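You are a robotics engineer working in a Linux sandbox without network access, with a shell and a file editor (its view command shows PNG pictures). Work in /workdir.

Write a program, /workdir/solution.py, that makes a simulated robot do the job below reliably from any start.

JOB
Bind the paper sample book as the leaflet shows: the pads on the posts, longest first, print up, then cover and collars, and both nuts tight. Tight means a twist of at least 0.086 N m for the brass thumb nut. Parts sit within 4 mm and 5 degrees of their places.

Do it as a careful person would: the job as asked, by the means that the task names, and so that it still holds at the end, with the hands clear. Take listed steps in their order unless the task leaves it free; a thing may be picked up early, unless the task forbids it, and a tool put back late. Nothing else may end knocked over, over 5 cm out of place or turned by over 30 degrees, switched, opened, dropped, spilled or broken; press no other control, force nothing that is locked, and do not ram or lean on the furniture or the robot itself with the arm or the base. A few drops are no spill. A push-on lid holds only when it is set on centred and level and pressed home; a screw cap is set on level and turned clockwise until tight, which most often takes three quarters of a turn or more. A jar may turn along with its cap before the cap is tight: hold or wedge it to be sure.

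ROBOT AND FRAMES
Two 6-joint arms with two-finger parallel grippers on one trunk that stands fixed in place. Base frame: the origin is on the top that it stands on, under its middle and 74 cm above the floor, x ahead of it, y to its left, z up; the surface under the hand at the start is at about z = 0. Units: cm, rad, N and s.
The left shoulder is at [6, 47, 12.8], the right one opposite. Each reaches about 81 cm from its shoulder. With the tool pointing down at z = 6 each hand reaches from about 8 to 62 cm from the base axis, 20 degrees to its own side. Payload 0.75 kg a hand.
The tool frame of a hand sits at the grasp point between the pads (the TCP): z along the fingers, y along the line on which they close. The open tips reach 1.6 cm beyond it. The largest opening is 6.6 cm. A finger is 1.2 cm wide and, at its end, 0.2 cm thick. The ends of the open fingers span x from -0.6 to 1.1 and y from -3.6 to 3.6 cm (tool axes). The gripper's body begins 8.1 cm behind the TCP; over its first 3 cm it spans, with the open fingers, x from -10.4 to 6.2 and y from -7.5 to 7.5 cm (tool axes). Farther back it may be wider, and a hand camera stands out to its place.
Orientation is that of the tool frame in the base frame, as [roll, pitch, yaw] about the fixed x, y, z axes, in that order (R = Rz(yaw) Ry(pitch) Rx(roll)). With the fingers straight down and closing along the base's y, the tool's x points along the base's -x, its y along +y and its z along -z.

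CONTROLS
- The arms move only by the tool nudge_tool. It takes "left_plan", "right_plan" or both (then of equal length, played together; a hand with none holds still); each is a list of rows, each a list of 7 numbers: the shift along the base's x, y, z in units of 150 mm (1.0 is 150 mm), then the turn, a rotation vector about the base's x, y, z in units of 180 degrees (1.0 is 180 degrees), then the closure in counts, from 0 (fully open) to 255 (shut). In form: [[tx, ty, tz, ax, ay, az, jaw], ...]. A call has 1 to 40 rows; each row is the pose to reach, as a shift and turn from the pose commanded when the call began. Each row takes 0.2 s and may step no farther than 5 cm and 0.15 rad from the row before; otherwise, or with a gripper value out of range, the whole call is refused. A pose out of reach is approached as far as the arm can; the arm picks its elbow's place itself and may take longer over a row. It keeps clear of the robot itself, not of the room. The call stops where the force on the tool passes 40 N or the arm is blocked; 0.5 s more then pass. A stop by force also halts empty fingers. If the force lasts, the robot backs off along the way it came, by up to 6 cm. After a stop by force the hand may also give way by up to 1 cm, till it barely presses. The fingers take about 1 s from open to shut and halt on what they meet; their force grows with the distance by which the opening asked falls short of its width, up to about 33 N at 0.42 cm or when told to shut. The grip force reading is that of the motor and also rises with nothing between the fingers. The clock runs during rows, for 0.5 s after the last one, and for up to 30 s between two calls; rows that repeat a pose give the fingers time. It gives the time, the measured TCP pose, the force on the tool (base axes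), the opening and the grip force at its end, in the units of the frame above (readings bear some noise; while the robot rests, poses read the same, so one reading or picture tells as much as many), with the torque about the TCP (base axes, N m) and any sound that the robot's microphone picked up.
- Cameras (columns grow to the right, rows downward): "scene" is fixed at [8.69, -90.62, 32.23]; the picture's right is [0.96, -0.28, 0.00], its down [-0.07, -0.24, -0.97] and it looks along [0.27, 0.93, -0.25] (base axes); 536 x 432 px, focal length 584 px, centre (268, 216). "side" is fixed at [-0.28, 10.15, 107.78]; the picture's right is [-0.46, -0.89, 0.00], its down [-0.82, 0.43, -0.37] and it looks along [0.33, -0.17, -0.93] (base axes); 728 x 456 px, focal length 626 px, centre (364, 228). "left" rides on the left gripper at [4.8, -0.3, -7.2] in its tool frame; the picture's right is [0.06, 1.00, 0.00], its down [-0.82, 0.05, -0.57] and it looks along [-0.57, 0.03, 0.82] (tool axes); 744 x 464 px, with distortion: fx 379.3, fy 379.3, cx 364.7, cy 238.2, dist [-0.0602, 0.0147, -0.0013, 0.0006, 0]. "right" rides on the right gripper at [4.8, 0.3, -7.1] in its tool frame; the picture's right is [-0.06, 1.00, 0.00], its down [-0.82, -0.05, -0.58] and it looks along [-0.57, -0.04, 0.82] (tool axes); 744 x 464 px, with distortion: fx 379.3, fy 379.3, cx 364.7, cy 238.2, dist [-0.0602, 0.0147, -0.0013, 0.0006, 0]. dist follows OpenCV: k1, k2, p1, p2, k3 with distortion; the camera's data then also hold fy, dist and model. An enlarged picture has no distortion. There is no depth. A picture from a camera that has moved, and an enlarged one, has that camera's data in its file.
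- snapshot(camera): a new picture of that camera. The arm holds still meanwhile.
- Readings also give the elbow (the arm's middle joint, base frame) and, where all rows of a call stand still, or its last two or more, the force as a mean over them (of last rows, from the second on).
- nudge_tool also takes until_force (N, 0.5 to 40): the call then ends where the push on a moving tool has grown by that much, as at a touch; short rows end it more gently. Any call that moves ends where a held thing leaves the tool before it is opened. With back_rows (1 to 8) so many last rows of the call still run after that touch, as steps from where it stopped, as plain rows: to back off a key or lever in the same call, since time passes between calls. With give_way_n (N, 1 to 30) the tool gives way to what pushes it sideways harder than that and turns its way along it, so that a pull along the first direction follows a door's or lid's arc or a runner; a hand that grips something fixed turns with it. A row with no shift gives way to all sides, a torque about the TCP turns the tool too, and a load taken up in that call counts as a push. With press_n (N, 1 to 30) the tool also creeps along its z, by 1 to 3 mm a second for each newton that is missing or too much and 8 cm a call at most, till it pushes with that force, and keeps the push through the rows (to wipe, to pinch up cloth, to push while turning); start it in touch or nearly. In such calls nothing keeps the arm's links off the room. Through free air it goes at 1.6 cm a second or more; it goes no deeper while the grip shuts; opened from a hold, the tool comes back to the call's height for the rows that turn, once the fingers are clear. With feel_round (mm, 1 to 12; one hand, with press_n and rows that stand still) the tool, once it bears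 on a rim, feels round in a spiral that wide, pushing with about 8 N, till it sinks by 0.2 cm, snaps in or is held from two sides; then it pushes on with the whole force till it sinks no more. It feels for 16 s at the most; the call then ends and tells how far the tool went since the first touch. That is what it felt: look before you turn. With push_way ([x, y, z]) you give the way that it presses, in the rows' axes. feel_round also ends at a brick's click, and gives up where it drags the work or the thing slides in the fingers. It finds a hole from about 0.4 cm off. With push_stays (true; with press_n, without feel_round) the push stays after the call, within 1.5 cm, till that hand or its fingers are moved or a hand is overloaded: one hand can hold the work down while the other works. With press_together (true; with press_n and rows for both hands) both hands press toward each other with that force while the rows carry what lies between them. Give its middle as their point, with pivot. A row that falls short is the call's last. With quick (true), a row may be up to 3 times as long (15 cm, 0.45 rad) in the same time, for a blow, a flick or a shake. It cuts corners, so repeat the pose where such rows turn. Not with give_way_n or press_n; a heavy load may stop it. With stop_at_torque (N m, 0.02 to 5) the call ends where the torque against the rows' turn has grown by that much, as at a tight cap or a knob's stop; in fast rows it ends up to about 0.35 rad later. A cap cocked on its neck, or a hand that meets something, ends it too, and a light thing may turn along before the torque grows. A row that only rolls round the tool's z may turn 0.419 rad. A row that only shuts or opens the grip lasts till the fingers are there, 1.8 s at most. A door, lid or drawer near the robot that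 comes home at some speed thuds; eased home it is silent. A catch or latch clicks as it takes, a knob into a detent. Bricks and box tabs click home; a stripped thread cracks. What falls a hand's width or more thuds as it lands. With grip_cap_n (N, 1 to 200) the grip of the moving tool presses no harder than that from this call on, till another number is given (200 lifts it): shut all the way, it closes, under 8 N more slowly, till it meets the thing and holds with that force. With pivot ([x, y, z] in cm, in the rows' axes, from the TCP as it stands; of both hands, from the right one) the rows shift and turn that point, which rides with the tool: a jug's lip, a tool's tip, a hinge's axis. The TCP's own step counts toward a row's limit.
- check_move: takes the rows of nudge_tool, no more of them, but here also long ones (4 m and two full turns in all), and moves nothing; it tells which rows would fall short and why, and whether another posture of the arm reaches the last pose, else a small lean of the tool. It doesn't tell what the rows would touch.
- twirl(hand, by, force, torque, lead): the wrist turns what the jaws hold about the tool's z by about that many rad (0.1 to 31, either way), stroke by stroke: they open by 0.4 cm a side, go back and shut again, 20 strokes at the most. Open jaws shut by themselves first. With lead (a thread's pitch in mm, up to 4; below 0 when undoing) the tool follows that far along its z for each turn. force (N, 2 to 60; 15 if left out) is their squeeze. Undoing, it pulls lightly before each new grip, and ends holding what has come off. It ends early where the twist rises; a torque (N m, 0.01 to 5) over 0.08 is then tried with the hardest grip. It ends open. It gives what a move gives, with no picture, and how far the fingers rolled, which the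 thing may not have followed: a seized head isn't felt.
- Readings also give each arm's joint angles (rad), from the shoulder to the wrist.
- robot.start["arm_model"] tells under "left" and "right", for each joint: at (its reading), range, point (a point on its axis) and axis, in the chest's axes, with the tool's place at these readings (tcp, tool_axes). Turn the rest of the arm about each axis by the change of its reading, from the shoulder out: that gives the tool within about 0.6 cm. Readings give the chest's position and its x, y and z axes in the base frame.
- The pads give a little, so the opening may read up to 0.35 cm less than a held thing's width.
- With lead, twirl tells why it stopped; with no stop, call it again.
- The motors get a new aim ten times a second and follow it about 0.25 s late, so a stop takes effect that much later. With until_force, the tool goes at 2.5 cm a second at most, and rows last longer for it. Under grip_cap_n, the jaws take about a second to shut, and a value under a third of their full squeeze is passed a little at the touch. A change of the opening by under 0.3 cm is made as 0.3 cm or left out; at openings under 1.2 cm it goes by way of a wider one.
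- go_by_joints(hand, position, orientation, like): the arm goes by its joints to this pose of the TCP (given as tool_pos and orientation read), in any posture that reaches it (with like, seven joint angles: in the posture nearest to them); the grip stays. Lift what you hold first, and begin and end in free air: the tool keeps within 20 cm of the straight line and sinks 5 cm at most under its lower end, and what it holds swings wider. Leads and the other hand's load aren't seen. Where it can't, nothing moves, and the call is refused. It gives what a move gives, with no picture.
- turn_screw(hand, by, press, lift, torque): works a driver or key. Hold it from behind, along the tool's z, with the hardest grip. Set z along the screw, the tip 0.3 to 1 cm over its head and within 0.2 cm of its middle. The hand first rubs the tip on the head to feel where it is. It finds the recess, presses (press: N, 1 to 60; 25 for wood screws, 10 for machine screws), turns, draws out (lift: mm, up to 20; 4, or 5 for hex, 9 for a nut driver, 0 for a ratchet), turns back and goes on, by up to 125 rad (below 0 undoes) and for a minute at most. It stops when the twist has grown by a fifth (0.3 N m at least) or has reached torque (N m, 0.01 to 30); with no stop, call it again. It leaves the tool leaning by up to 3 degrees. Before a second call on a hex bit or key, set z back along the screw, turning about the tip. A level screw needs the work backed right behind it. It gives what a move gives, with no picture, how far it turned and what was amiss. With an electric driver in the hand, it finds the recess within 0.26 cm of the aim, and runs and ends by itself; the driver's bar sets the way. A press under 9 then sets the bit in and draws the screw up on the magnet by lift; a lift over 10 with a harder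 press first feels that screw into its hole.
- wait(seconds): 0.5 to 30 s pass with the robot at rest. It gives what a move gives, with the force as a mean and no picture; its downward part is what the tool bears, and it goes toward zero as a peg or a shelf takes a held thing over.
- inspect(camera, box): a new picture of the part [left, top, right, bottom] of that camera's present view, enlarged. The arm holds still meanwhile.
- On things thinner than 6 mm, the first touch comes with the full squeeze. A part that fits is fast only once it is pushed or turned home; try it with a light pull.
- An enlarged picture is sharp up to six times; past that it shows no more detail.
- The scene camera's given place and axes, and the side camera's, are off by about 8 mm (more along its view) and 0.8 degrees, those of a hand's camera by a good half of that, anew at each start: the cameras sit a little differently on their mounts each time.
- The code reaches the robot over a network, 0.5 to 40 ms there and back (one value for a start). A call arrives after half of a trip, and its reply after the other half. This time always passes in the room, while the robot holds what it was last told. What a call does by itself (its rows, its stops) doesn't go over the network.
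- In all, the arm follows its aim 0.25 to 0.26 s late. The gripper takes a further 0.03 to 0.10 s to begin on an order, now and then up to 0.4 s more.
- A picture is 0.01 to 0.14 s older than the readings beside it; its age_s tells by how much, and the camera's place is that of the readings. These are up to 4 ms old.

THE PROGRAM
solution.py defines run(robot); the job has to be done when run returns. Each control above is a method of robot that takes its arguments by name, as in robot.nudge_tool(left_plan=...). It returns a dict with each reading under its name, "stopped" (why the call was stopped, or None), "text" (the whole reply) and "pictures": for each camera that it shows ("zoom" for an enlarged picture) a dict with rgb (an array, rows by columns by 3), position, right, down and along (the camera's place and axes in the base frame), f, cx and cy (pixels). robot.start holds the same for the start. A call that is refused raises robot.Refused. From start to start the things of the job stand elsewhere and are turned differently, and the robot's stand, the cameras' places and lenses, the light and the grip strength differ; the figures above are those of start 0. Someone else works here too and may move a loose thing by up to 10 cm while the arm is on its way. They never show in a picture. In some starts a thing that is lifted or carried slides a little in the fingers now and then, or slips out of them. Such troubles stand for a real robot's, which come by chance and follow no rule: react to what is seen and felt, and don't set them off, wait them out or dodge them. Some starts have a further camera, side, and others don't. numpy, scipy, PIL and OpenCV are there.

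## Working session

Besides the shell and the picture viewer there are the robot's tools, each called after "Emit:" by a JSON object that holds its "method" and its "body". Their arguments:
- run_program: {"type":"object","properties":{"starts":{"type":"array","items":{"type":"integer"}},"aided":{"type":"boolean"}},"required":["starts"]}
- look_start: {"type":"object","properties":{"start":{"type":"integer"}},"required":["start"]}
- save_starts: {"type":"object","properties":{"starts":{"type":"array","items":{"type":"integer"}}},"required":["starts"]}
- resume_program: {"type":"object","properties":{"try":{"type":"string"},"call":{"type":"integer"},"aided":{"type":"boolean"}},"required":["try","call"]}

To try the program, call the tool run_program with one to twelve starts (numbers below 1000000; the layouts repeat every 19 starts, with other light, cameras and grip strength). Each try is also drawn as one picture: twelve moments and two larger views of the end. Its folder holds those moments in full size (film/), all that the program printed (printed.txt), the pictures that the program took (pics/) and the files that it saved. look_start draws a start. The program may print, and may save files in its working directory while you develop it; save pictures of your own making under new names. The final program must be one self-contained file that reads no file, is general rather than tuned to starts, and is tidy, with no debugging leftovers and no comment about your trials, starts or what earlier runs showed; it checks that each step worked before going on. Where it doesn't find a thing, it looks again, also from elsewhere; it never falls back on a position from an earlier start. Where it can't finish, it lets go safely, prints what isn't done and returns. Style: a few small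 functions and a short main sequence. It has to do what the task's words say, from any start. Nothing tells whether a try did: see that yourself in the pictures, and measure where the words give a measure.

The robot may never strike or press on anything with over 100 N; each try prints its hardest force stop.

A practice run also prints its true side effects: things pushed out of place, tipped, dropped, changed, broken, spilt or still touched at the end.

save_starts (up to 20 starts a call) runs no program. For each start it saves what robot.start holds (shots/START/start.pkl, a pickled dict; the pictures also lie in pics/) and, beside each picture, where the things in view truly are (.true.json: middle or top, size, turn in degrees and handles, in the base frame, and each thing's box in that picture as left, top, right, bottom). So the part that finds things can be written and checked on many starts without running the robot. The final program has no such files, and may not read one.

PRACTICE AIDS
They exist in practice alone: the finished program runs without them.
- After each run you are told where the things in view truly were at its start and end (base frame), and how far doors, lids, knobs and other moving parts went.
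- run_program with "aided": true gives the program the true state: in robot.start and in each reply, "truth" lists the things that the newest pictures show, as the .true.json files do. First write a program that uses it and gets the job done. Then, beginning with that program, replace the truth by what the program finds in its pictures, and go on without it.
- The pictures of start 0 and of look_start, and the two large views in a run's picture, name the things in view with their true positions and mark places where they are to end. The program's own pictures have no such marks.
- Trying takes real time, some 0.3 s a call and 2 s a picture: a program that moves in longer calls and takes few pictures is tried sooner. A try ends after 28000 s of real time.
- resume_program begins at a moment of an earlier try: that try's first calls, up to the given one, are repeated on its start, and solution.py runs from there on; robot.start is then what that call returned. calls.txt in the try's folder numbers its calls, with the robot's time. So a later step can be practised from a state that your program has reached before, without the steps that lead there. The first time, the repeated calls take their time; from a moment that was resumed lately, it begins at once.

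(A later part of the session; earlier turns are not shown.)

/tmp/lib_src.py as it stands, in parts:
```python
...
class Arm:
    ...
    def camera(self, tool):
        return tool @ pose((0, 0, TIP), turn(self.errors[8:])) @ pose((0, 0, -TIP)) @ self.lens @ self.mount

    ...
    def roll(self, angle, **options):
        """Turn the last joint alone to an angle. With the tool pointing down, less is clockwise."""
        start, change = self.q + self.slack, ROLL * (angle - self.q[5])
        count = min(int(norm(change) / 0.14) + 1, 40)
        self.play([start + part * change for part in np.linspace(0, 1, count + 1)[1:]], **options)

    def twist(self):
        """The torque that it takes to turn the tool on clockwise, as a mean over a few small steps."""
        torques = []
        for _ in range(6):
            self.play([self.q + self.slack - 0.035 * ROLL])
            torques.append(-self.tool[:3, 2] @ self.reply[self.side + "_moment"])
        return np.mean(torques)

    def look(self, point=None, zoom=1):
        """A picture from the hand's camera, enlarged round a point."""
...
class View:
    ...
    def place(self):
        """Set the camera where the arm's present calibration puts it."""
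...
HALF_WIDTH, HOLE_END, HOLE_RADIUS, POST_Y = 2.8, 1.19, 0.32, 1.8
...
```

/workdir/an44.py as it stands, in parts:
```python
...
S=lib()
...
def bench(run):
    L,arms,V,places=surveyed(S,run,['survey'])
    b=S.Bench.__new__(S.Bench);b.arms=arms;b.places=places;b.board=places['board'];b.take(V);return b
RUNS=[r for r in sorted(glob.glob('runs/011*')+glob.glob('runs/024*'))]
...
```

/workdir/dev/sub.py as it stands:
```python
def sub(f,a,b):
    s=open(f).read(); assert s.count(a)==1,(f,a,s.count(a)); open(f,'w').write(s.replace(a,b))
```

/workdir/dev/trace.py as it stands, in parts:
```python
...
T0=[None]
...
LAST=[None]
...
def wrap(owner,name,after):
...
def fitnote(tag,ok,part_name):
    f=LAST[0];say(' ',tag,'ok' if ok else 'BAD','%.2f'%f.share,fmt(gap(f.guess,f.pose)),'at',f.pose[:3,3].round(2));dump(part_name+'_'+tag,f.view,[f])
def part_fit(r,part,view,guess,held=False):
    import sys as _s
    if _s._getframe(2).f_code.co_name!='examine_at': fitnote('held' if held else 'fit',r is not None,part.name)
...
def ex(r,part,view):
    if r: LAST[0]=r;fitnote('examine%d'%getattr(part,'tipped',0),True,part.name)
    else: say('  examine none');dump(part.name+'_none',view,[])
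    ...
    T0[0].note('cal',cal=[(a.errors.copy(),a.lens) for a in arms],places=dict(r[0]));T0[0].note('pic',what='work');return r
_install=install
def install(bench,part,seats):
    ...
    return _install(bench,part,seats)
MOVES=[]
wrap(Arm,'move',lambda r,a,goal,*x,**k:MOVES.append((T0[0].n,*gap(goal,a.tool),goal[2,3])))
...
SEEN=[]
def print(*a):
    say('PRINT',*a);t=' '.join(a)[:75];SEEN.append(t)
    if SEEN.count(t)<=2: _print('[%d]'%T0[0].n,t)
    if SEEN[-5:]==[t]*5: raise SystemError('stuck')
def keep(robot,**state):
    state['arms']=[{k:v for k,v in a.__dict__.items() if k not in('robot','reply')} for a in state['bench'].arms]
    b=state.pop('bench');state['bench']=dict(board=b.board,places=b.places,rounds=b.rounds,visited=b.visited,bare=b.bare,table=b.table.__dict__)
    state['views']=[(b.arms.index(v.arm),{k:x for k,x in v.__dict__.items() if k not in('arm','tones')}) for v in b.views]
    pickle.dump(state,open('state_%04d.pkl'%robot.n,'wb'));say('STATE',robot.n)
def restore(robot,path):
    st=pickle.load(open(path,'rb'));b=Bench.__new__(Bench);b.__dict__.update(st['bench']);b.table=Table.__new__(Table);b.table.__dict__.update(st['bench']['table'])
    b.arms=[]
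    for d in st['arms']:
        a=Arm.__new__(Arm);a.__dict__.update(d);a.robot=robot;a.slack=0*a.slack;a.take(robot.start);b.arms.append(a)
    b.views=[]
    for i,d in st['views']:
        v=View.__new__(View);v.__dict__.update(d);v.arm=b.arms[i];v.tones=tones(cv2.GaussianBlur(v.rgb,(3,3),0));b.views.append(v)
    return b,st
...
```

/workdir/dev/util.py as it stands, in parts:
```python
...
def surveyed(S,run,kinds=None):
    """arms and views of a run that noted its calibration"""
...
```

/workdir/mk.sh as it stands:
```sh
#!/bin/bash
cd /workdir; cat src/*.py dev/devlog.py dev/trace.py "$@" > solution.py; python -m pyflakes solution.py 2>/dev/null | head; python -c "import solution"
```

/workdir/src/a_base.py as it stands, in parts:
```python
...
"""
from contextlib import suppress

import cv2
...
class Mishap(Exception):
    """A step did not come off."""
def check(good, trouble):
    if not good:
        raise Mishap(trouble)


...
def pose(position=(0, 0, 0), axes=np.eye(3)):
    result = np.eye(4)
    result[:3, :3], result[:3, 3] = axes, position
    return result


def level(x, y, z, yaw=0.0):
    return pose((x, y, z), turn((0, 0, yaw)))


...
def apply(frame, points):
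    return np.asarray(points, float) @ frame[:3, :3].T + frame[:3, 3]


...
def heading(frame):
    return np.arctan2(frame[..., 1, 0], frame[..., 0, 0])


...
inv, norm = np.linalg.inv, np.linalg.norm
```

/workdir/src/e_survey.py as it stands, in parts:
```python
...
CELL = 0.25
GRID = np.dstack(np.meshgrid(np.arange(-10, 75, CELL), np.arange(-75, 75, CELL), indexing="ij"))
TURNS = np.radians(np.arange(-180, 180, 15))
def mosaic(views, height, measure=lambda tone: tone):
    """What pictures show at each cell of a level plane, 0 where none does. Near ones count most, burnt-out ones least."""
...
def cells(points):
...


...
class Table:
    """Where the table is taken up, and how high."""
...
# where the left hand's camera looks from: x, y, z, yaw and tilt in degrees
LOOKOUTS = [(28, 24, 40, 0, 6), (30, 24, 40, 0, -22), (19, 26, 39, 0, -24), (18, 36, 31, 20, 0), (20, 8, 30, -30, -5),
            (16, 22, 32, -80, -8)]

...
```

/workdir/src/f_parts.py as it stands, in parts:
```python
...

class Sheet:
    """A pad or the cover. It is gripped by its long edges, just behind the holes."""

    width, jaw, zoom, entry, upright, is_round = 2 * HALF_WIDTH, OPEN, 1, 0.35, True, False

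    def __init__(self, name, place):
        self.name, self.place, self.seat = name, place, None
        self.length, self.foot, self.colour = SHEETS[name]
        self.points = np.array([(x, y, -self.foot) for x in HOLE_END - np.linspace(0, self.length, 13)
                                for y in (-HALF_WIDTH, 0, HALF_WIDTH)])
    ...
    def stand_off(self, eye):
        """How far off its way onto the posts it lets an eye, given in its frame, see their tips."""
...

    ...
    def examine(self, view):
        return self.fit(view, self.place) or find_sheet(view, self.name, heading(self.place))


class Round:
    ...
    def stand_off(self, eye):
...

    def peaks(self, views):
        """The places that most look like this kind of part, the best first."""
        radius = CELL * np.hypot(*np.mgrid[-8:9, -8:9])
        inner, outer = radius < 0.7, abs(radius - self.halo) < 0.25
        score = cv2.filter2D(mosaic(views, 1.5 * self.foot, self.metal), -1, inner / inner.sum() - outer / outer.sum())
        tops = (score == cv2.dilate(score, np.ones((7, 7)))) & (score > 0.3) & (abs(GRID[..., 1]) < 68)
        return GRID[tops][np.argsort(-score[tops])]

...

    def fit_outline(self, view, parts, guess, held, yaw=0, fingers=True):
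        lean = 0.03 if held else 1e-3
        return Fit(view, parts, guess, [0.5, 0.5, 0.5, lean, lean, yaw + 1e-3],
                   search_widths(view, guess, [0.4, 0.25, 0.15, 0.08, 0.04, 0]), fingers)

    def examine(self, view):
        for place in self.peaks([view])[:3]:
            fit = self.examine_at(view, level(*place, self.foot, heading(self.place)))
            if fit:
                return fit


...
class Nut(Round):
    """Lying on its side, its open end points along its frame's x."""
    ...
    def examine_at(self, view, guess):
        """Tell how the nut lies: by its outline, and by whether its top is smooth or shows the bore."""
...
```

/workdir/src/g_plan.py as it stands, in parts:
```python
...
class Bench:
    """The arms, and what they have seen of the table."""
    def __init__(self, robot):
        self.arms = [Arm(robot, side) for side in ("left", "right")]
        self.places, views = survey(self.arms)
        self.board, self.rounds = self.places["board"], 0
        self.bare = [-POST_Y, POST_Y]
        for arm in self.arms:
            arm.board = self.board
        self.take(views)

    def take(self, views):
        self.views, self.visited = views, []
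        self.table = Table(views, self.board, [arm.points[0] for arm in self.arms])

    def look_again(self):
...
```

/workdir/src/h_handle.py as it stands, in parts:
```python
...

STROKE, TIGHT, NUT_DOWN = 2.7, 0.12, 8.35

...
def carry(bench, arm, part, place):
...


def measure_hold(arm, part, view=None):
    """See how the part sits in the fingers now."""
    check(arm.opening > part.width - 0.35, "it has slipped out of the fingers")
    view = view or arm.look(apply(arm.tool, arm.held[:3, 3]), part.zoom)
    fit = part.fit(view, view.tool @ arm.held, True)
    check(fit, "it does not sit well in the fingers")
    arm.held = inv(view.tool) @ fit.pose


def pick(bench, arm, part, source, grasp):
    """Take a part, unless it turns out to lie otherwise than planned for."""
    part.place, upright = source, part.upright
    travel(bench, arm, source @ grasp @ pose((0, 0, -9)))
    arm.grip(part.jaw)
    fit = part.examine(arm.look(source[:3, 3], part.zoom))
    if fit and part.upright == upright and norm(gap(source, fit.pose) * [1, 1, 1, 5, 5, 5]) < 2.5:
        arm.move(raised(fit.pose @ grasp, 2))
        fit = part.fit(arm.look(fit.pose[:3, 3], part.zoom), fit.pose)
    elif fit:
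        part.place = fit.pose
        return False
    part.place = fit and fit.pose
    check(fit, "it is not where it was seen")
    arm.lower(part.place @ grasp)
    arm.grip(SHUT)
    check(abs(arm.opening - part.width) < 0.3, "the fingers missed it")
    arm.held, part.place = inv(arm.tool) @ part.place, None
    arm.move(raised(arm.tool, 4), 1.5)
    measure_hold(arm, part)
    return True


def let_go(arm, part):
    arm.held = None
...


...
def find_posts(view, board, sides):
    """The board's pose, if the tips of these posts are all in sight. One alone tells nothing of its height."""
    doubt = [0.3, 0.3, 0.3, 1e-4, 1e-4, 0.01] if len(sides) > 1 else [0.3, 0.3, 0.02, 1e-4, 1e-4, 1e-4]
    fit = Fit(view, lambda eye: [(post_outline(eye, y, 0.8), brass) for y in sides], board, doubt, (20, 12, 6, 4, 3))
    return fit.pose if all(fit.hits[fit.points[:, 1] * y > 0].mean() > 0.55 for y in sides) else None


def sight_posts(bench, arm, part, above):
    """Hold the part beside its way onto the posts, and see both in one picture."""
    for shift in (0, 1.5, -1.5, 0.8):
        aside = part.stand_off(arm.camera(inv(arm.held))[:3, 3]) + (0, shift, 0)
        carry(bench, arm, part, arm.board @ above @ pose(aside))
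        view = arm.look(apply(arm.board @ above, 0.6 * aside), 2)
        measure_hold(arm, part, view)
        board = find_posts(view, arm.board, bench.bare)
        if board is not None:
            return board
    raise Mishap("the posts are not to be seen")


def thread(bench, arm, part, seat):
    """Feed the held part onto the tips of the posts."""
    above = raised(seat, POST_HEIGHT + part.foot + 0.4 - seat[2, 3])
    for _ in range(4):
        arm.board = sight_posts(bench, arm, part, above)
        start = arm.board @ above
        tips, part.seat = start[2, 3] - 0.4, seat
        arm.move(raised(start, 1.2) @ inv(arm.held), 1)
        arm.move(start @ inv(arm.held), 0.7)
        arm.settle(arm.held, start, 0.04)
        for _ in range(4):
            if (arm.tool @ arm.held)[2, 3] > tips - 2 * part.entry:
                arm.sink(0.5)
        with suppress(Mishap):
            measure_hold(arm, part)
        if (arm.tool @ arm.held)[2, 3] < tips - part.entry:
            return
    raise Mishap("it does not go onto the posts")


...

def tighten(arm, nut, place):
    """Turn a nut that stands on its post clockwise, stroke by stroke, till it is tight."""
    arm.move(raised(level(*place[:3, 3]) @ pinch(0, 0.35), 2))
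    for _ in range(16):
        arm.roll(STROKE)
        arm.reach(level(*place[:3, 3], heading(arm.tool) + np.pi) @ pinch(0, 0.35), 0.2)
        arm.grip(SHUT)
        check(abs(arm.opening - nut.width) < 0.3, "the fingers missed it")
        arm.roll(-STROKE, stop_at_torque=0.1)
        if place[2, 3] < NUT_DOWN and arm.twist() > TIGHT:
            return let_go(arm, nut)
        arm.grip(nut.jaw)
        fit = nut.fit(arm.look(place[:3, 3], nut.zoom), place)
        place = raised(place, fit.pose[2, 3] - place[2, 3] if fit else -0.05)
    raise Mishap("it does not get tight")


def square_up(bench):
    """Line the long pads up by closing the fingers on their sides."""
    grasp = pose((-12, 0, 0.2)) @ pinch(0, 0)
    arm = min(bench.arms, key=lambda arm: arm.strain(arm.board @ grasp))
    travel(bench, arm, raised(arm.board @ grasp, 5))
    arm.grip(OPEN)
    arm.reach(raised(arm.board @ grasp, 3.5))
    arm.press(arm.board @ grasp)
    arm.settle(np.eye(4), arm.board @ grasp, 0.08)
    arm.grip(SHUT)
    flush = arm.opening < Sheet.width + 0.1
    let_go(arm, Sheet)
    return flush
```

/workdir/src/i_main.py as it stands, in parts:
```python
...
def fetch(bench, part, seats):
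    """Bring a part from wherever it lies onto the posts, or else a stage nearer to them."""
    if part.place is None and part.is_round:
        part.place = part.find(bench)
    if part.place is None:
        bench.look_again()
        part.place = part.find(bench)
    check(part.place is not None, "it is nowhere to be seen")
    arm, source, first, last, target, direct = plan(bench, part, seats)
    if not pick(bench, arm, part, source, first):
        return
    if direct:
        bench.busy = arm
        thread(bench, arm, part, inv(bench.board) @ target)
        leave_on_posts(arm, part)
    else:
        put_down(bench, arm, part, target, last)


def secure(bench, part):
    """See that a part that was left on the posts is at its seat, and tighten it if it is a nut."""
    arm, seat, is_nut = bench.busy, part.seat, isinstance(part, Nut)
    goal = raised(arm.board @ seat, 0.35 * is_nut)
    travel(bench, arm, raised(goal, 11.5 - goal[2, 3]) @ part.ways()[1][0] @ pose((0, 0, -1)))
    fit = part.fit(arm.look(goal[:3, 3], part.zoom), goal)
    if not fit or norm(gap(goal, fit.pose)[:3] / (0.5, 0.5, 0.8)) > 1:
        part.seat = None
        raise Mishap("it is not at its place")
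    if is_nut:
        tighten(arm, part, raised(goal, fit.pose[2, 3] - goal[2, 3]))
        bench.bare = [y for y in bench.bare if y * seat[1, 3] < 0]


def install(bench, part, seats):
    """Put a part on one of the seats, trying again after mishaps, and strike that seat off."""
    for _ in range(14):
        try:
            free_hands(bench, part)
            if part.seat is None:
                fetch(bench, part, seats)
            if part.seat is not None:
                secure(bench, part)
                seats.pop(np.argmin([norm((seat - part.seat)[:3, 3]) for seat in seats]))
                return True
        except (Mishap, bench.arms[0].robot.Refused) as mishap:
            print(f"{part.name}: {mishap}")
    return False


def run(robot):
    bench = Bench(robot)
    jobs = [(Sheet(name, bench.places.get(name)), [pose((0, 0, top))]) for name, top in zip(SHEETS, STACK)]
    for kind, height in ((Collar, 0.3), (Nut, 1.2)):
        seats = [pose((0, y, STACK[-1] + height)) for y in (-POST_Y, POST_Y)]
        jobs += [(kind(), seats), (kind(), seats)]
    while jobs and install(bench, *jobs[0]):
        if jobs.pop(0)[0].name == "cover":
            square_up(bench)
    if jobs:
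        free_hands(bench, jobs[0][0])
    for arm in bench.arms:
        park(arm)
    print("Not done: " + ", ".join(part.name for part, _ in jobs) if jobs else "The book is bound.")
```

View /workdir/v.png

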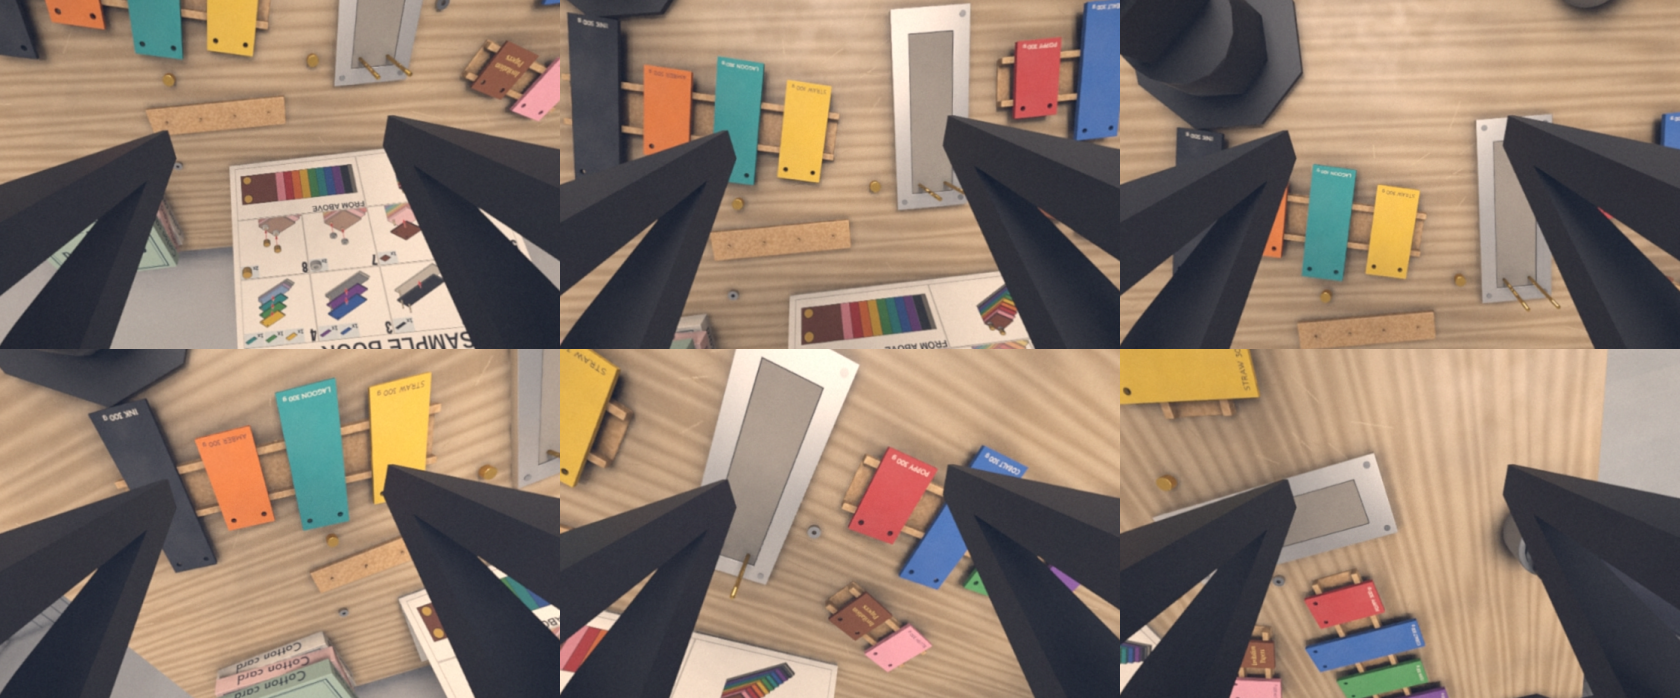

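```bash
cd /workdir; python - <<'E'
import sys; sys.path.insert(0,'dev')
from sub import sub
sub('src/e_survey.py','''LOOKOUTS = [(28, 24, 40, 0, 6), (30, 24, 40, 0, -22), (19, 26, 39, 0, -24), (18, 36, 31, 20, 0), (20, 8, 30, -30, -5),
            (16, 22, 32, -80, -8)]''','''LOOKOUTS = [(29, 47, 37, 0, -14), (28, 24, 40, 0, 6), (30, 24, 40, 0, -22), (19, 26, 39, 0, -24), (18, 36, 31, 20, 0),
            (20, 8, 30, -30, -5), (16, 22, 32, -80, -8)]''')
s=open('src/f_parts.py').read()
a=s.index('    def peaks(self, views):');b=s.index('    def fit_outline')
s=s[:a]+'''    @classmethod
    def peaks(cls, views):
        """Score, x and y of the spots of this part's metal that stand by themselves, the best first."""
        x, y = CELL * np.mgrid[-8:9, -8:9]
        masks = [np.hypot(x, y) < 0.7] + [(abs(np.hypot(x, y) - cls.halo) < 0.25) & (np.cos(np.arctan2(y, x) - way) > 0.9)
                                          for way in TURNS[::3]]
        metal = mosaic(views, 1.5 * cls.foot, cls.metal)
        middle, *around = (cv2.filter2D(metal, -1, mask / mask.sum()) for mask in masks)
        score = middle - np.sort(around, 0)[-2]
        tops = (score == cv2.dilate(score, np.ones((7, 7)))) & (score > 0.3) & (abs(GRID[..., 1]) < 66) & (GRID[..., 0] > 0)
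        return sorted(np.c_[score[tops], GRID[tops]].tolist(), reverse=True)

    def find(self, bench, least=0):
        leads = bench.leads[type(self)]
        if leads and leads[0][0] > least:
            bench.tried.append(leads.pop(0)[1:])
            return level(*bench.tried[-1], self.foot)

'''+s[b:]
s=s.replace('''        for place in self.peaks([view])[:3]:
            fit = self.examine_at(view, level(*place, self.foot, heading(self.place)))''','''        for _, x, y in self.peaks([view])[:3]:
            fit = self.examine_at(view, level(x, y, self.foot, heading(self.place)))''')
s=s.replace('''class Sheet:
''','''def locate(part, view, guess, held=False):
    """The fit of a part at a guess, or else the best one near it."""
    fits = []
    for x, y in [(0, 0), (1, 0), (-1, 0), (0, 1), (0, -1), (1, 1), (1, -1), (-1, 1), (-1, -1)]:
        fit = part.fit(view, pose(np.array([x, y, 0]) * (0.35 if part.is_round else 1)) @ guess, held)
        if fit and fit.share > 0.75:
            return fit
        fits += [fit] if fit else []
    return max(fits, key=lambda fit: fit.share, default=None)


class Sheet:
''')
s=s.replace("return self.fit(view, self.place) or find_sheet","return locate(self, view, self.place) or find_sheet")
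open('src/f_parts.py','w').write(s)
sub('src/g_plan.py','''        self.views, self.visited = views, []
        self.table = Table(views, self.board, [arm.points[0] for arm in self.arms])
''','''        self.views = views
        self.table = Table(views, self.board, [arm.points[0] for arm in self.arms])
        for kind, old in self.leads.items():
            new = [[score - 0.25 * sum(dist(place, other) < 1.5 for other in self.tried), *place]
                   for score, *place in kind.peaks(views) if self.table.tall[cells(np.array(place))] == 0]
            old[:] = sorted(new + [lead for lead in old if all(dist(lead[1:], other[1:]) > 1.5 for other in new)], reverse=True)
''')
sub('src/g_plan.py','''        self.bare = [-POST_Y, POST_Y]
''','''        self.bare, self.shifts = [-POST_Y, POST_Y], [0, 1.5, -1.5, 0.8]
        self.leads, self.tried = {Collar: [], Nut: []}, []
''')
sub('src/a_base.py','from contextlib import suppress\n','from math import dist\n')
sub('src/h_handle.py','''    """See how the part sits in the fingers now."""
    check(arm.opening > part.width - 0.35, "it has slipped out of the fingers")
    view = view or arm.look(apply(arm.tool, arm.held[:3, 3]), part.zoom)
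    fit = part.fit(view, view.tool @ arm.held, True)
    check(fit, "it does not sit well in the fingers")
    arm.held = inv(view.tool) @ fit.pose
''','''    """See how the part sits in the fingers now, if a picture tells."""
    check(arm.opening > part.width - 0.35, "it has slipped out of the fingers")
    view = view or arm.look(apply(arm.tool, arm.held[:3, 3]), part.zoom)
    fit = locate(part, view, view.tool @ arm.held, True)
    if fit:
        arm.held = inv(view.tool) @ fit.pose
    return fit
''')
sub('src/h_handle.py',"fit = part.fit(arm.look(fit.pose[:3, 3], part.zoom), fit.pose)","fit = locate(part, arm.look(fit.pose[:3, 3], part.zoom), fit.pose)")
sub('src/h_handle.py','''    arm.held, part.place = inv(arm.tool) @ part.place, None
''','''    arm.held, part.place = inv(arm.tool) @ part.place, None
    arm.held[1, 3] = 0
''')
sub('src/h_handle.py','''    for shift in (0, 1.5, -1.5, 0.8):
        aside = part.stand_off(arm.camera(inv(arm.held))[:3, 3]) + (0, shift, 0)
        carry(bench, arm, part, arm.board @ above @ pose(aside))
        view = arm.look(apply(arm.board @ above, 0.6 * aside), 2)
        measure_hold(arm, part, view)
        board = find_posts(view, arm.board, bench.bare)
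        if board is not None:
            return board
    raise Mishap("the posts are not to be seen")''','''    for _ in range(5):
        aside = part.stand_off(arm.camera(inv(arm.held))[:3, 3]) + (0, bench.shifts[0], 0)
        carry(bench, arm, part, arm.board @ above @ pose(aside))
        view = arm.look(apply(arm.board @ above, 0.6 * aside), 2)
        board = find_posts(view, arm.board, bench.bare)
        if measure_hold(arm, part, view) and board is not None:
            return board
        bench.shifts.append(bench.shifts.pop(0))
    raise Mishap("it cannot be lined up with the posts")''')
sub('src/h_handle.py','''        with suppress(Mishap):
            measure_hold(arm, part)
        if (arm.tool @ arm.held)[2, 3] < tips - part.entry:
            return
''','''        measure_hold(arm, part)
        if (arm.tool @ arm.held)[2, 3] < tips - part.entry:
            return
        bench.shifts.append(bench.shifts.pop(0))
''')
sub('src/h_handle.py',".mean() > 0.55 for y in sides",".mean() > 0.65 for y in sides")
sub('src/h_handle.py','''def tighten(arm, nut, place):''','''def drive_home(arm):
    """Turn a nut that has begun to resist on, step by step. Tells whether it is tight."""
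    twists = [0, arm.twist()]
    while 0.06 < twists[-1] and np.mean(twists[-2:]) < TIGHT + 0.02 and len(twists) < 8 and arm.q[5] > -2.8:
        twists.append(arm.twist())
    return np.mean(twists[-2:]) > TIGHT


def tighten(arm, nut, place):''')
sub('src/h_handle.py','''        if place[2, 3] < NUT_DOWN and arm.twist() > TIGHT:''','''        if (arm.reply["stopped"] or stroke > 5) and drive_home(arm):''')
sub('src/h_handle.py','''    for _ in range(16):
        arm.roll(STROKE)''','''    for stroke in range(14):
        arm.roll(STROKE)''')
sub('src/h_handle.py',"STROKE, TIGHT, NUT_DOWN = 2.7, 0.12, 8.35","STROKE, TIGHT = 2.7, 0.13")
sub('src/h_handle.py',"fit = nut.fit(arm.look(place[:3, 3], nut.zoom), place)","fit = locate(nut, arm.look(place[:3, 3], nut.zoom), place)")
sub('src/h_handle.py','''    flush = arm.opening < Sheet.width + 0.1
    let_go(arm, Sheet)
    return flush
''','''    check(arm.opening < Sheet.width + 0.1, "the pads do not lie flush")
    let_go(arm, Sheet)
''')
sub('src/i_main.py',"        part.place = part.find(bench)\n    if part.place is None:","        part.place = part.find(bench, 0.58)\n    if part.place is None:")
sub('src/i_main.py',"fit = part.fit(arm.look(goal[:3, 3], part.zoom), goal)","fit = locate(part, arm.look(goal[:3, 3], part.zoom), goal)")
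sub('src/i_main.py','''        bench.bare = [y for y in bench.bare if y * seat[1, 3] < 0]
''','''        bench.bare = [y for y in bench.bare if y * seat[1, 3] < 0]
    if part.name == "cover":
        square_up(bench)
''')
sub('src/i_main.py','''        if jobs.pop(0)[0].name == "cover":
            square_up(bench)
''','''        jobs.pop(0)
''')
sub('src/i_main.py',"range(14)","range(18)")
s=open('dev/trace.py').read()
s=s.replace("visited=b.visited,bare=b.bare,","tried=b.tried,leads={k.name:v for k,v in b.leads.items()},shifts=b.shifts,bare=b.bare,")
s=s.replace("    b.arms=[]\n","    b.arms=[];b.leads={K:b.leads[K.name] for K in (Collar,Nut)}\n")
a=s.index("def part_fit");b=s.index("def ex(")
s=s[:a]+'''def located(r,part,view,guess,held=False):
    if r: LAST[0]=r
    LAST[0].guess=guess;fitnote('held' if held else 'fit',r is not None,part.name)
wrap(globals(),'locate',located)
'''+s[b:]
a=s.index("_install=install");b=s.index("MOVES=[]")
s=s[:a]+'''_fetch=fetch
def fetch(bench,part,seats):
    import sys as _s
    if part.place is None and not globals().get('main') and (SEEN[-1:] and KEPT[0]!=len(SEEN) or getattr(part,'new',True)) and KEPT[1]<7:
        KEPT[0]=len(SEEN);KEPT[1]+=1;keep(T0[0],bench=bench,seats=list(seats),name=part.name)
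    part.new=False
    return _fetch(bench,part,seats)
KEPT=[0,0]
'''+s[b:]
s=s.replace("state['views']=[(b.arms.index(v.arm),{k:x for k,x in v.__dict__.items() if k not in('arm','tones')}) for v in b.views]","state['views']=[]")
s=s.replace("if SEEN[-5:]==[t]*5","if SEEN[-6:]==[t]*6")
open('dev/trace.py','w').write(s)
E
./mk.sh; rm -f runs/02[34]*/state_*.pkl; python - <<'E'
from an44 import *
for run in RUNS[-3:]:
    L,arms,V,places=surveyed(S,run,['survey'])
    b=S.Bench.__new__(S.Bench);b.arms=arms;b.places=places;b.board=places['board'];b.leads={S.Collar:[],S.Nut:[]};b.tried=[];b.take(V);b.take(V[:5])
    print(np.round(b.leads[S.Collar][:4],2).tolist(),S.Nut().find(b,0.58)[:3,3])
E
sed -i 's/b.board=places\[.board.\];b.take(V)/b.board=places["board"];b.leads={S.Collar:[],S.Nut:[]};b.tried=[];b.take(V)/' an44.py an42.py
```

```text
[[0.89, 39.0, 0.0], [0.84, 39.0, -10.5], [0.47, 24.5, -59.0], [0.45, 24.25, -61.5]] [49.25  8.    0.6 ]
[[0.83, 20.75, -25.25], [0.8, 52.25, -28.75], [0.51, 18.5, -52.0], [0.47, 18.75, -49.75]] [ 41.   -26.25   0.6 ]
[[0.84, 35.0, -2.0], [0.78, 55.5, -40.0], [0.49, 19.25, 13.0], [0.46, 17.25, -49.75]] [ 41.  -37.    0.6]
```

```bash
cd /workdir && ls && wc -l src/*.py && cat mk.sh && cat src/a_base.py src/b_arm.py
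```

```text
an1.py
an10.py
an11.py
an12.py
an13.py
an14.py
an15.py
an16.py
an17.py
an18.py
an2.py
an20.py
an21.py
an22.py
an23.py
an24.py
an25.py
an26.py
an27.py
an28.py
an29.py
an3.py
an30.py
an31.py
an32.py
an33.py
an34.py
an35.py
an36.py
an37.py
an38.py
an39.py
an4.py
an40.py
an41.py
an42.py
an43.py
an44.py
an45.py
an46.py
an47.py
an5.py
an6.py
an7.py
an8.py
an9.py
cal.pkl
dev
fit5.pkl
lay1.py
lay2.py
lay3.py
mk.sh
mont.py
obs.pkl
pics
runs
shots
solution.py
src
src_v1
src_v2
src_v3
st40_collars.pkl
st40_nut.pkl
st40_sheets.pkl
st40_tight.pkl
start0
tab.py
tab2.py
v.png
v1.png
   80 src/a_base.py
  215 src/b_arm.py
  180 src/c_view.py
  137 src/d_things.py
  119 src/e_survey.py
  167 src/f_parts.py
   76 src/g_plan.py
  163 src/h_handle.py
   80 src/i_main.py
 1217 total
#!/bin/bash
cd /workdir; cat src/*.py dev/devlog.py dev/trace.py "$@" > solution.py; python -m pyflakes solution.py 2>/dev/null | head; python -c "import solution"
"""Bind the paper sample book: pads, cover, collars and nuts go onto the two posts.

Lengths are in cm. A pose is a 4 x 4 matrix in the base frame. A pad's frame lies on its top
face, midway between its holes, with x towards the near end of the holes' edge.
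"""
from math import dist

import cv2
import numpy as np
from scipy.spatial.transform import Rotation


class Mishap(Exception):
    """A step did not come off."""


def check(good, trouble):
    if not good:
        raise Mishap(trouble)


# ---------------------------------------------------------------- poses

def turn(vector):
    return cv2.Rodrigues(np.array(vector, float))[0]


def pose(position=(0, 0, 0), axes=np.eye(3)):
    result = np.eye(4)
    result[:3, :3], result[:3, 3] = axes, position
    return result


def level(x, y, z, yaw=0.0):
    return pose((x, y, z), turn((0, 0, yaw)))


def pointing(tilt=0.0):
    """A tool that points down, closes along y and has its tips swung towards x by tilt."""
    return pose(axes=turn((0, np.pi - tilt, 0)))


def moved(start, step):
    """The pose after a shift and a turn, both in base axes."""
    return pose(start[:3, 3] + step[:3], turn(step[3:]) @ start[:3, :3])


def raised(start, height):
    return pose((0, 0, height)) @ start


def gap(start, goal):
    """The step that moves start to goal."""
    spin = Rotation.from_matrix(goal[:3, :3] @ start[:3, :3].T).as_rotvec()
    return np.r_[goal[:3, 3] - start[:3, 3], spin]


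def apply(frame, points):
    return np.asarray(points, float) @ frame[:3, :3].T + frame[:3, 3]


def spread(frames, points):
    """As apply, for an array of frames."""
    return points @ np.swapaxes(frames[..., :3, :3], -1, -2) + frames[..., None, :3, 3]


def heading(frame):
    return np.arctan2(frame[..., 1, 0], frame[..., 0, 0])


def wrapped(angle):
    return (angle + np.pi) % (2 * np.pi) - np.pi


def ramp(value, none, full):
    return np.clip((value - none) / (full - none), 0, 1)


inv, norm = np.linalg.inv, np.linalg.norm


# ---------------------------------------------------------------- arms

JOINTS = [0, 1, 3, 4, 5, 6]
MIRRORED = [1, 0, 0, 1, 0, 1]                       # joints that count the other way on the right arm
SHOULDER, ROLL = np.eye(6)[[1, 5]]
DEAD_BAND = np.array([3, 4, 9, 4, 4, 2]) * 1e-3     # how far each joint trails its command, unloaded
OPEN, SHUT = 0, 255
TIP = 1.6                                           # the fingertips, beyond the tool's origin
STRETCH = 59.8                                      # from shoulder to wrist, at the most


def camera_pose(picture):
    axes = np.array([picture["right"], picture["down"], picture["along"]]).T
    return pose(picture["position"], Rotation.from_matrix(axes).as_matrix())


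class Arm:
    """One arm: its kinematics, the errors of its readings, and moves that allow for friction."""

    def __init__(self, robot, side):
        self.robot, self.side = robot, side
        start = robot.start
        model = start["arm_model"][side]
        chest = pose(start["chest position"], np.array(start["chest axes"]).T)
        self.points = apply(chest, model["point"])[JOINTS]
        self.signs = np.where(MIRRORED, np.sign(self.points[0, 1]), 1)
        self.rest = self.signs * np.array(model["at"])[JOINTS]
        self.limits = (np.array(model["range"])[JOINTS] + (0.03, -0.03)).T
        self.axes = np.array(model["axis"])[JOINTS] @ chest[:3, :3].T
        self.axes *= (self.signs / norm(self.axes, axis=1))[:, None]
        self.home = self.reading(start)
        self.wrist = apply(inv(self.home), self.points[4])
        self.sample = start["pictures"][side]
        self.mount = inv(self.home) @ camera_pose(self.sample)
        self.errors = np.zeros(11)
        self.lens = np.eye(4)
        self.slack = np.zeros(6)
        self.jaw, self.held = OPEN, None
        self.table = self.board = None
        self.take(start)

    def reading(self, reply):
        axes = Rotation.from_euler("xyz", reply[self.side + "_orientation"]).as_matrix()
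        return pose(reply[self.side + "_tool_pos"], axes)

    def take(self, reply):
        self.reply, self.opening = reply, reply[self.side + "_opening"]
        angles = self.signs * np.array(reply[self.side + "_joint angles"])[JOINTS]
        self.q = self.solve(self.reading(reply), angles, self.chain)

    def chain(self, q):
        """The tool's pose as the motors read it, and its Jacobian."""
        frame, axes, points = np.eye(4), [], []
        for axis, point, angle in zip(self.axes, self.points, q - self.rest):
            axes.append(frame[:3, :3] @ axis)
            points.append(apply(frame, point))
            spin = turn(axis * angle)
            frame = frame @ pose(point - spin @ point, spin)
        frame = frame @ self.home
        return frame, np.hstack([np.cross(axes, frame[:3, 3] - points), axes]).T

    def true(self, q):
        """As chain, with the joints' offsets and the sag of shoulder and elbow."""
        sag = np.zeros(6)
        sag[1:3] = self.errors[6:8] * self.chain(q)[1][2, 1:3] / 50
        return self.chain(q + self.errors[:6] + sag)

    def solve(self, goal, q, model=None):
        for _ in range(30):
            frame, jacobian = (model or self.true)(q)
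            step = np.linalg.lstsq(jacobian, gap(frame, goal), rcond=None)[0]
            q = q + step / max(1, 2 * norm(step))
            if norm(step) < 1e-5:
                return q
        return None

    def camera(self, tool):
        return tool @ pose((0, 0, TIP), turn(self.errors[8:])) @ pose((0, 0, -TIP)) @ self.lens @ self.mount

    @property
    def tool(self):
        return self.true(self.q)[0]

    def bearings(self, tools):
        """For poses of the tool: the way from shoulder to wrist, its azimuth, and the hand's roll."""
        way = tools[..., :3, :3] @ self.wrist + tools[..., :3, 3] - self.points[1]
        azimuth = np.arctan2(way[..., 1], way[..., 0])
        return way, azimuth, wrapped(azimuth - heading(tools) - np.pi)

    def strain(self, tools):
        """How awkward poses of the tool are. Infinite where they are out of reach."""
        way, azimuth, roll = self.bearings(tools)
        stretch = norm(way, axis=-1)
        cost = ramp(stretch, 55, STRETCH) ** 2 + ramp(norm(way[..., :2], axis=-1), 25, 12) + 0.1 * (roll - azimuth / 2) ** 2
        return np.where((stretch < STRETCH) & (abs(roll) < 2.7), cost, np.inf)

    def posture(self, goal):
        """The joint angles that reach a true pose, or come as near to it as they can."""
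        way, azimuth, roll = self.bearings(goal)
        spare = np.sqrt((STRETCH + 0.1) ** 2 - way[2] ** 2) / norm(way[:2]) - 1
        q = self.solve(pose((*way[:2] * min(spare, 0), 0)) @ goal, np.array([-azimuth, 0.3, 1.5, 0, 1.3, -roll]))
        check(q is not None, "a pose is out of reach")
        return np.clip(q, *self.limits)

    def trail(self, q, way):
        """How far joints that go a given way, from -1 to 1, trail their command. The load adds friction."""
        load = SHOULDER * (abs(self.chain(q)[1][2, 1]) / 50)
        return way * DEAD_BAND + (way - 1) * 0.017 * load

    def play(self, aims, **options):
        """Command a series of postures."""
        here = self.chain(self.q + self.slack)[0]
        rows = [[*map(float, gap(here, self.chain(aim)[0]) / np.repeat([15, np.pi], 3)), self.jaw] for aim in aims]
        self.take(self.robot.nudge_tool(**{self.side + "_plan": rows}, **options))
        self.slack = np.clip(aims[-1] - self.q, self.trail(self.q, -1), self.trail(self.q, 1))
        if self.reply["stopped"]:
            self.slack *= 0
            check("torque" in self.reply["stopped"], self.reply["stopped"])

    def course(self, end, count, bow=0):
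        """Postures from the present one to another, on a straight line or one that bows out along x."""
        first, last = self.chain(self.q)[0][:3, 3], self.chain(end)[0][:3, 3]
        parts, postures = np.linspace(0, 1, count + 1), [self.q]
        for part in parts[1:] - 0.05 * np.sin(2 * np.pi * parts[1:]):
            between = self.q + part * (end - self.q)
            place = first + part * (last - first) + (bow * np.sin(np.pi * part), 0, 0)
            found = self.solve(pose(place, self.chain(between)[0][:3, :3]), between, self.chain)
            postures.append(between if found is None else found)
        return np.array(postures)

    def move(self, goal, pace=2.8, bow=0):
        """Go to a true pose, at about pace cm a row."""
        end = self.posture(goal)
        rough = [self.chain(q)[0] for q in self.course(end, 10, bow)]
        steps = norm(np.reshape([gap(a, b) for a, b in zip(rough, rough[1:])], (10, 2, 3)), axis=2)
        postures = self.course(end, int(10 * (steps / (1.25 * pace, 0.1)).max()) + 2, bow)
        low, high = self.trail(self.q, -1), self.trail(self.q, 1)
        way, aims = 2 * (self.slack - low) / (high - low) - 1, []
        for before, q in zip(postures, postures[1:]):
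            way = np.clip(way + np.clip((q - before) / 5e-4, -1, 1), -1, 1)
            aims.append(q + self.trail(q, way))
        self.play([*aims, aims[-1]][:40])
        if len(aims) > 39:
            self.move(goal, pace)

    def reach(self, goal, within=0.25):
        for _ in range(4):
            self.move(goal)
            if norm(gap(self.tool, goal) * [1, 1, 1, 10, 10, 10]) < within:
                break

    def press(self, goal):
        """Go gently down to a pose, or until the hand rests on something."""
        for _ in range(4):
            height = self.tool[2, 3]
            self.move(goal, 0.7)
            if not goal[2, 3] + 0.08 < self.tool[2, 3] < height - 0.05:
                break

    def lower(self, goal):
        self.reach(raised(goal, 1.6))
        self.press(goal)

    def grip(self, jaw):
        """Set the jaws, with the joints' push taken off."""
        rest = self.q + self.trail(self.q, 0.3 * SHOULDER)
        self.jaw = jaw
        self.play([rest] * 6)

    def settle(self, held, goal, within):
        """Bring a held frame over a goal with the light joints, shaken free of their friction."""
        for _ in range(10):
            tool, joints = self.true(self.q)
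            miss = gap(tool @ held, goal)
            joints[:3] += np.cross(joints[3:].T, tool[:3, :3] @ held[:3, 3]).T
            if np.hypot(norm(miss[:2]), 1.8 * miss[5]) < within and abs(miss[2]) < 0.2:
                return True
            free = [2, 3, 4, 5] if abs(miss[2]) > 0.15 else [3, 4, 5]
            wanted = [2, 0, 1, 5][-len(free):]
            change, shake = np.zeros(6), np.zeros(6)
            change[free] = np.linalg.solve(joints[np.ix_(wanted, free)], miss[wanted])
            shake[free] = np.array([0, 0, -0.018, 0.018, 0.018, 0.01])[free]
            self.play([self.q + self.slack + change + part * shake for part in (1, -0.75, 0.55, -0.4, 0.25, -0.1, 0)])
        return False

    def sink(self, depth, **options):
        """Lower the tool by the shoulder alone, which leaves the wrist's aim as it is."""
        start = self.q + np.where(SHOULDER, self.trail(self.q, 1), self.slack)
        angle = -depth / self.true(self.q)[1][2, 1]
        self.play([start + SHOULDER * part * angle for part in np.linspace(0, 1, 3 + int(depth * 4))], **options)

    def roll(self, angle, **options):
        """Turn the last joint alone to an angle. With the tool pointing down, less is clockwise."""
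        start, change = self.q + self.slack, ROLL * (angle - self.q[5])
        count = min(int(norm(change) / 0.14) + 1, 40)
        self.play([start + part * change for part in np.linspace(0, 1, count + 1)[1:]], **options)

    def twist(self):
        """The torque that it takes to turn the tool on clockwise, as a mean over a few small steps."""
        torques = []
        for _ in range(6):
            self.play([self.q + self.slack - 0.035 * ROLL])
            torques.append(-self.tool[:3, 2] @ self.reply[self.side + "_moment"])
        return np.mean(torques)

    def look(self, point=None, zoom=1):
        """A picture from the hand's camera, enlarged round a point."""
        if zoom == 1:
            return View(self, self.robot.snapshot(camera=self.side)["pictures"][self.side])
        size, local = np.array(self.sample["rgb"].shape[1::-1]), apply(inv(self.camera(self.tool)), point)
        middle = local[:2] / local[2] * self.sample["f"] + (self.sample["cx"], self.sample["cy"])
        corner = np.clip(middle - size / zoom / 2, 0, size - size / zoom)
        part = [int(edge) for edge in np.r_[corner, corner + size / zoom]]
        return View(self, self.robot.inspect(camera=self.side, box=part)["pictures"]["zoom"])
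```

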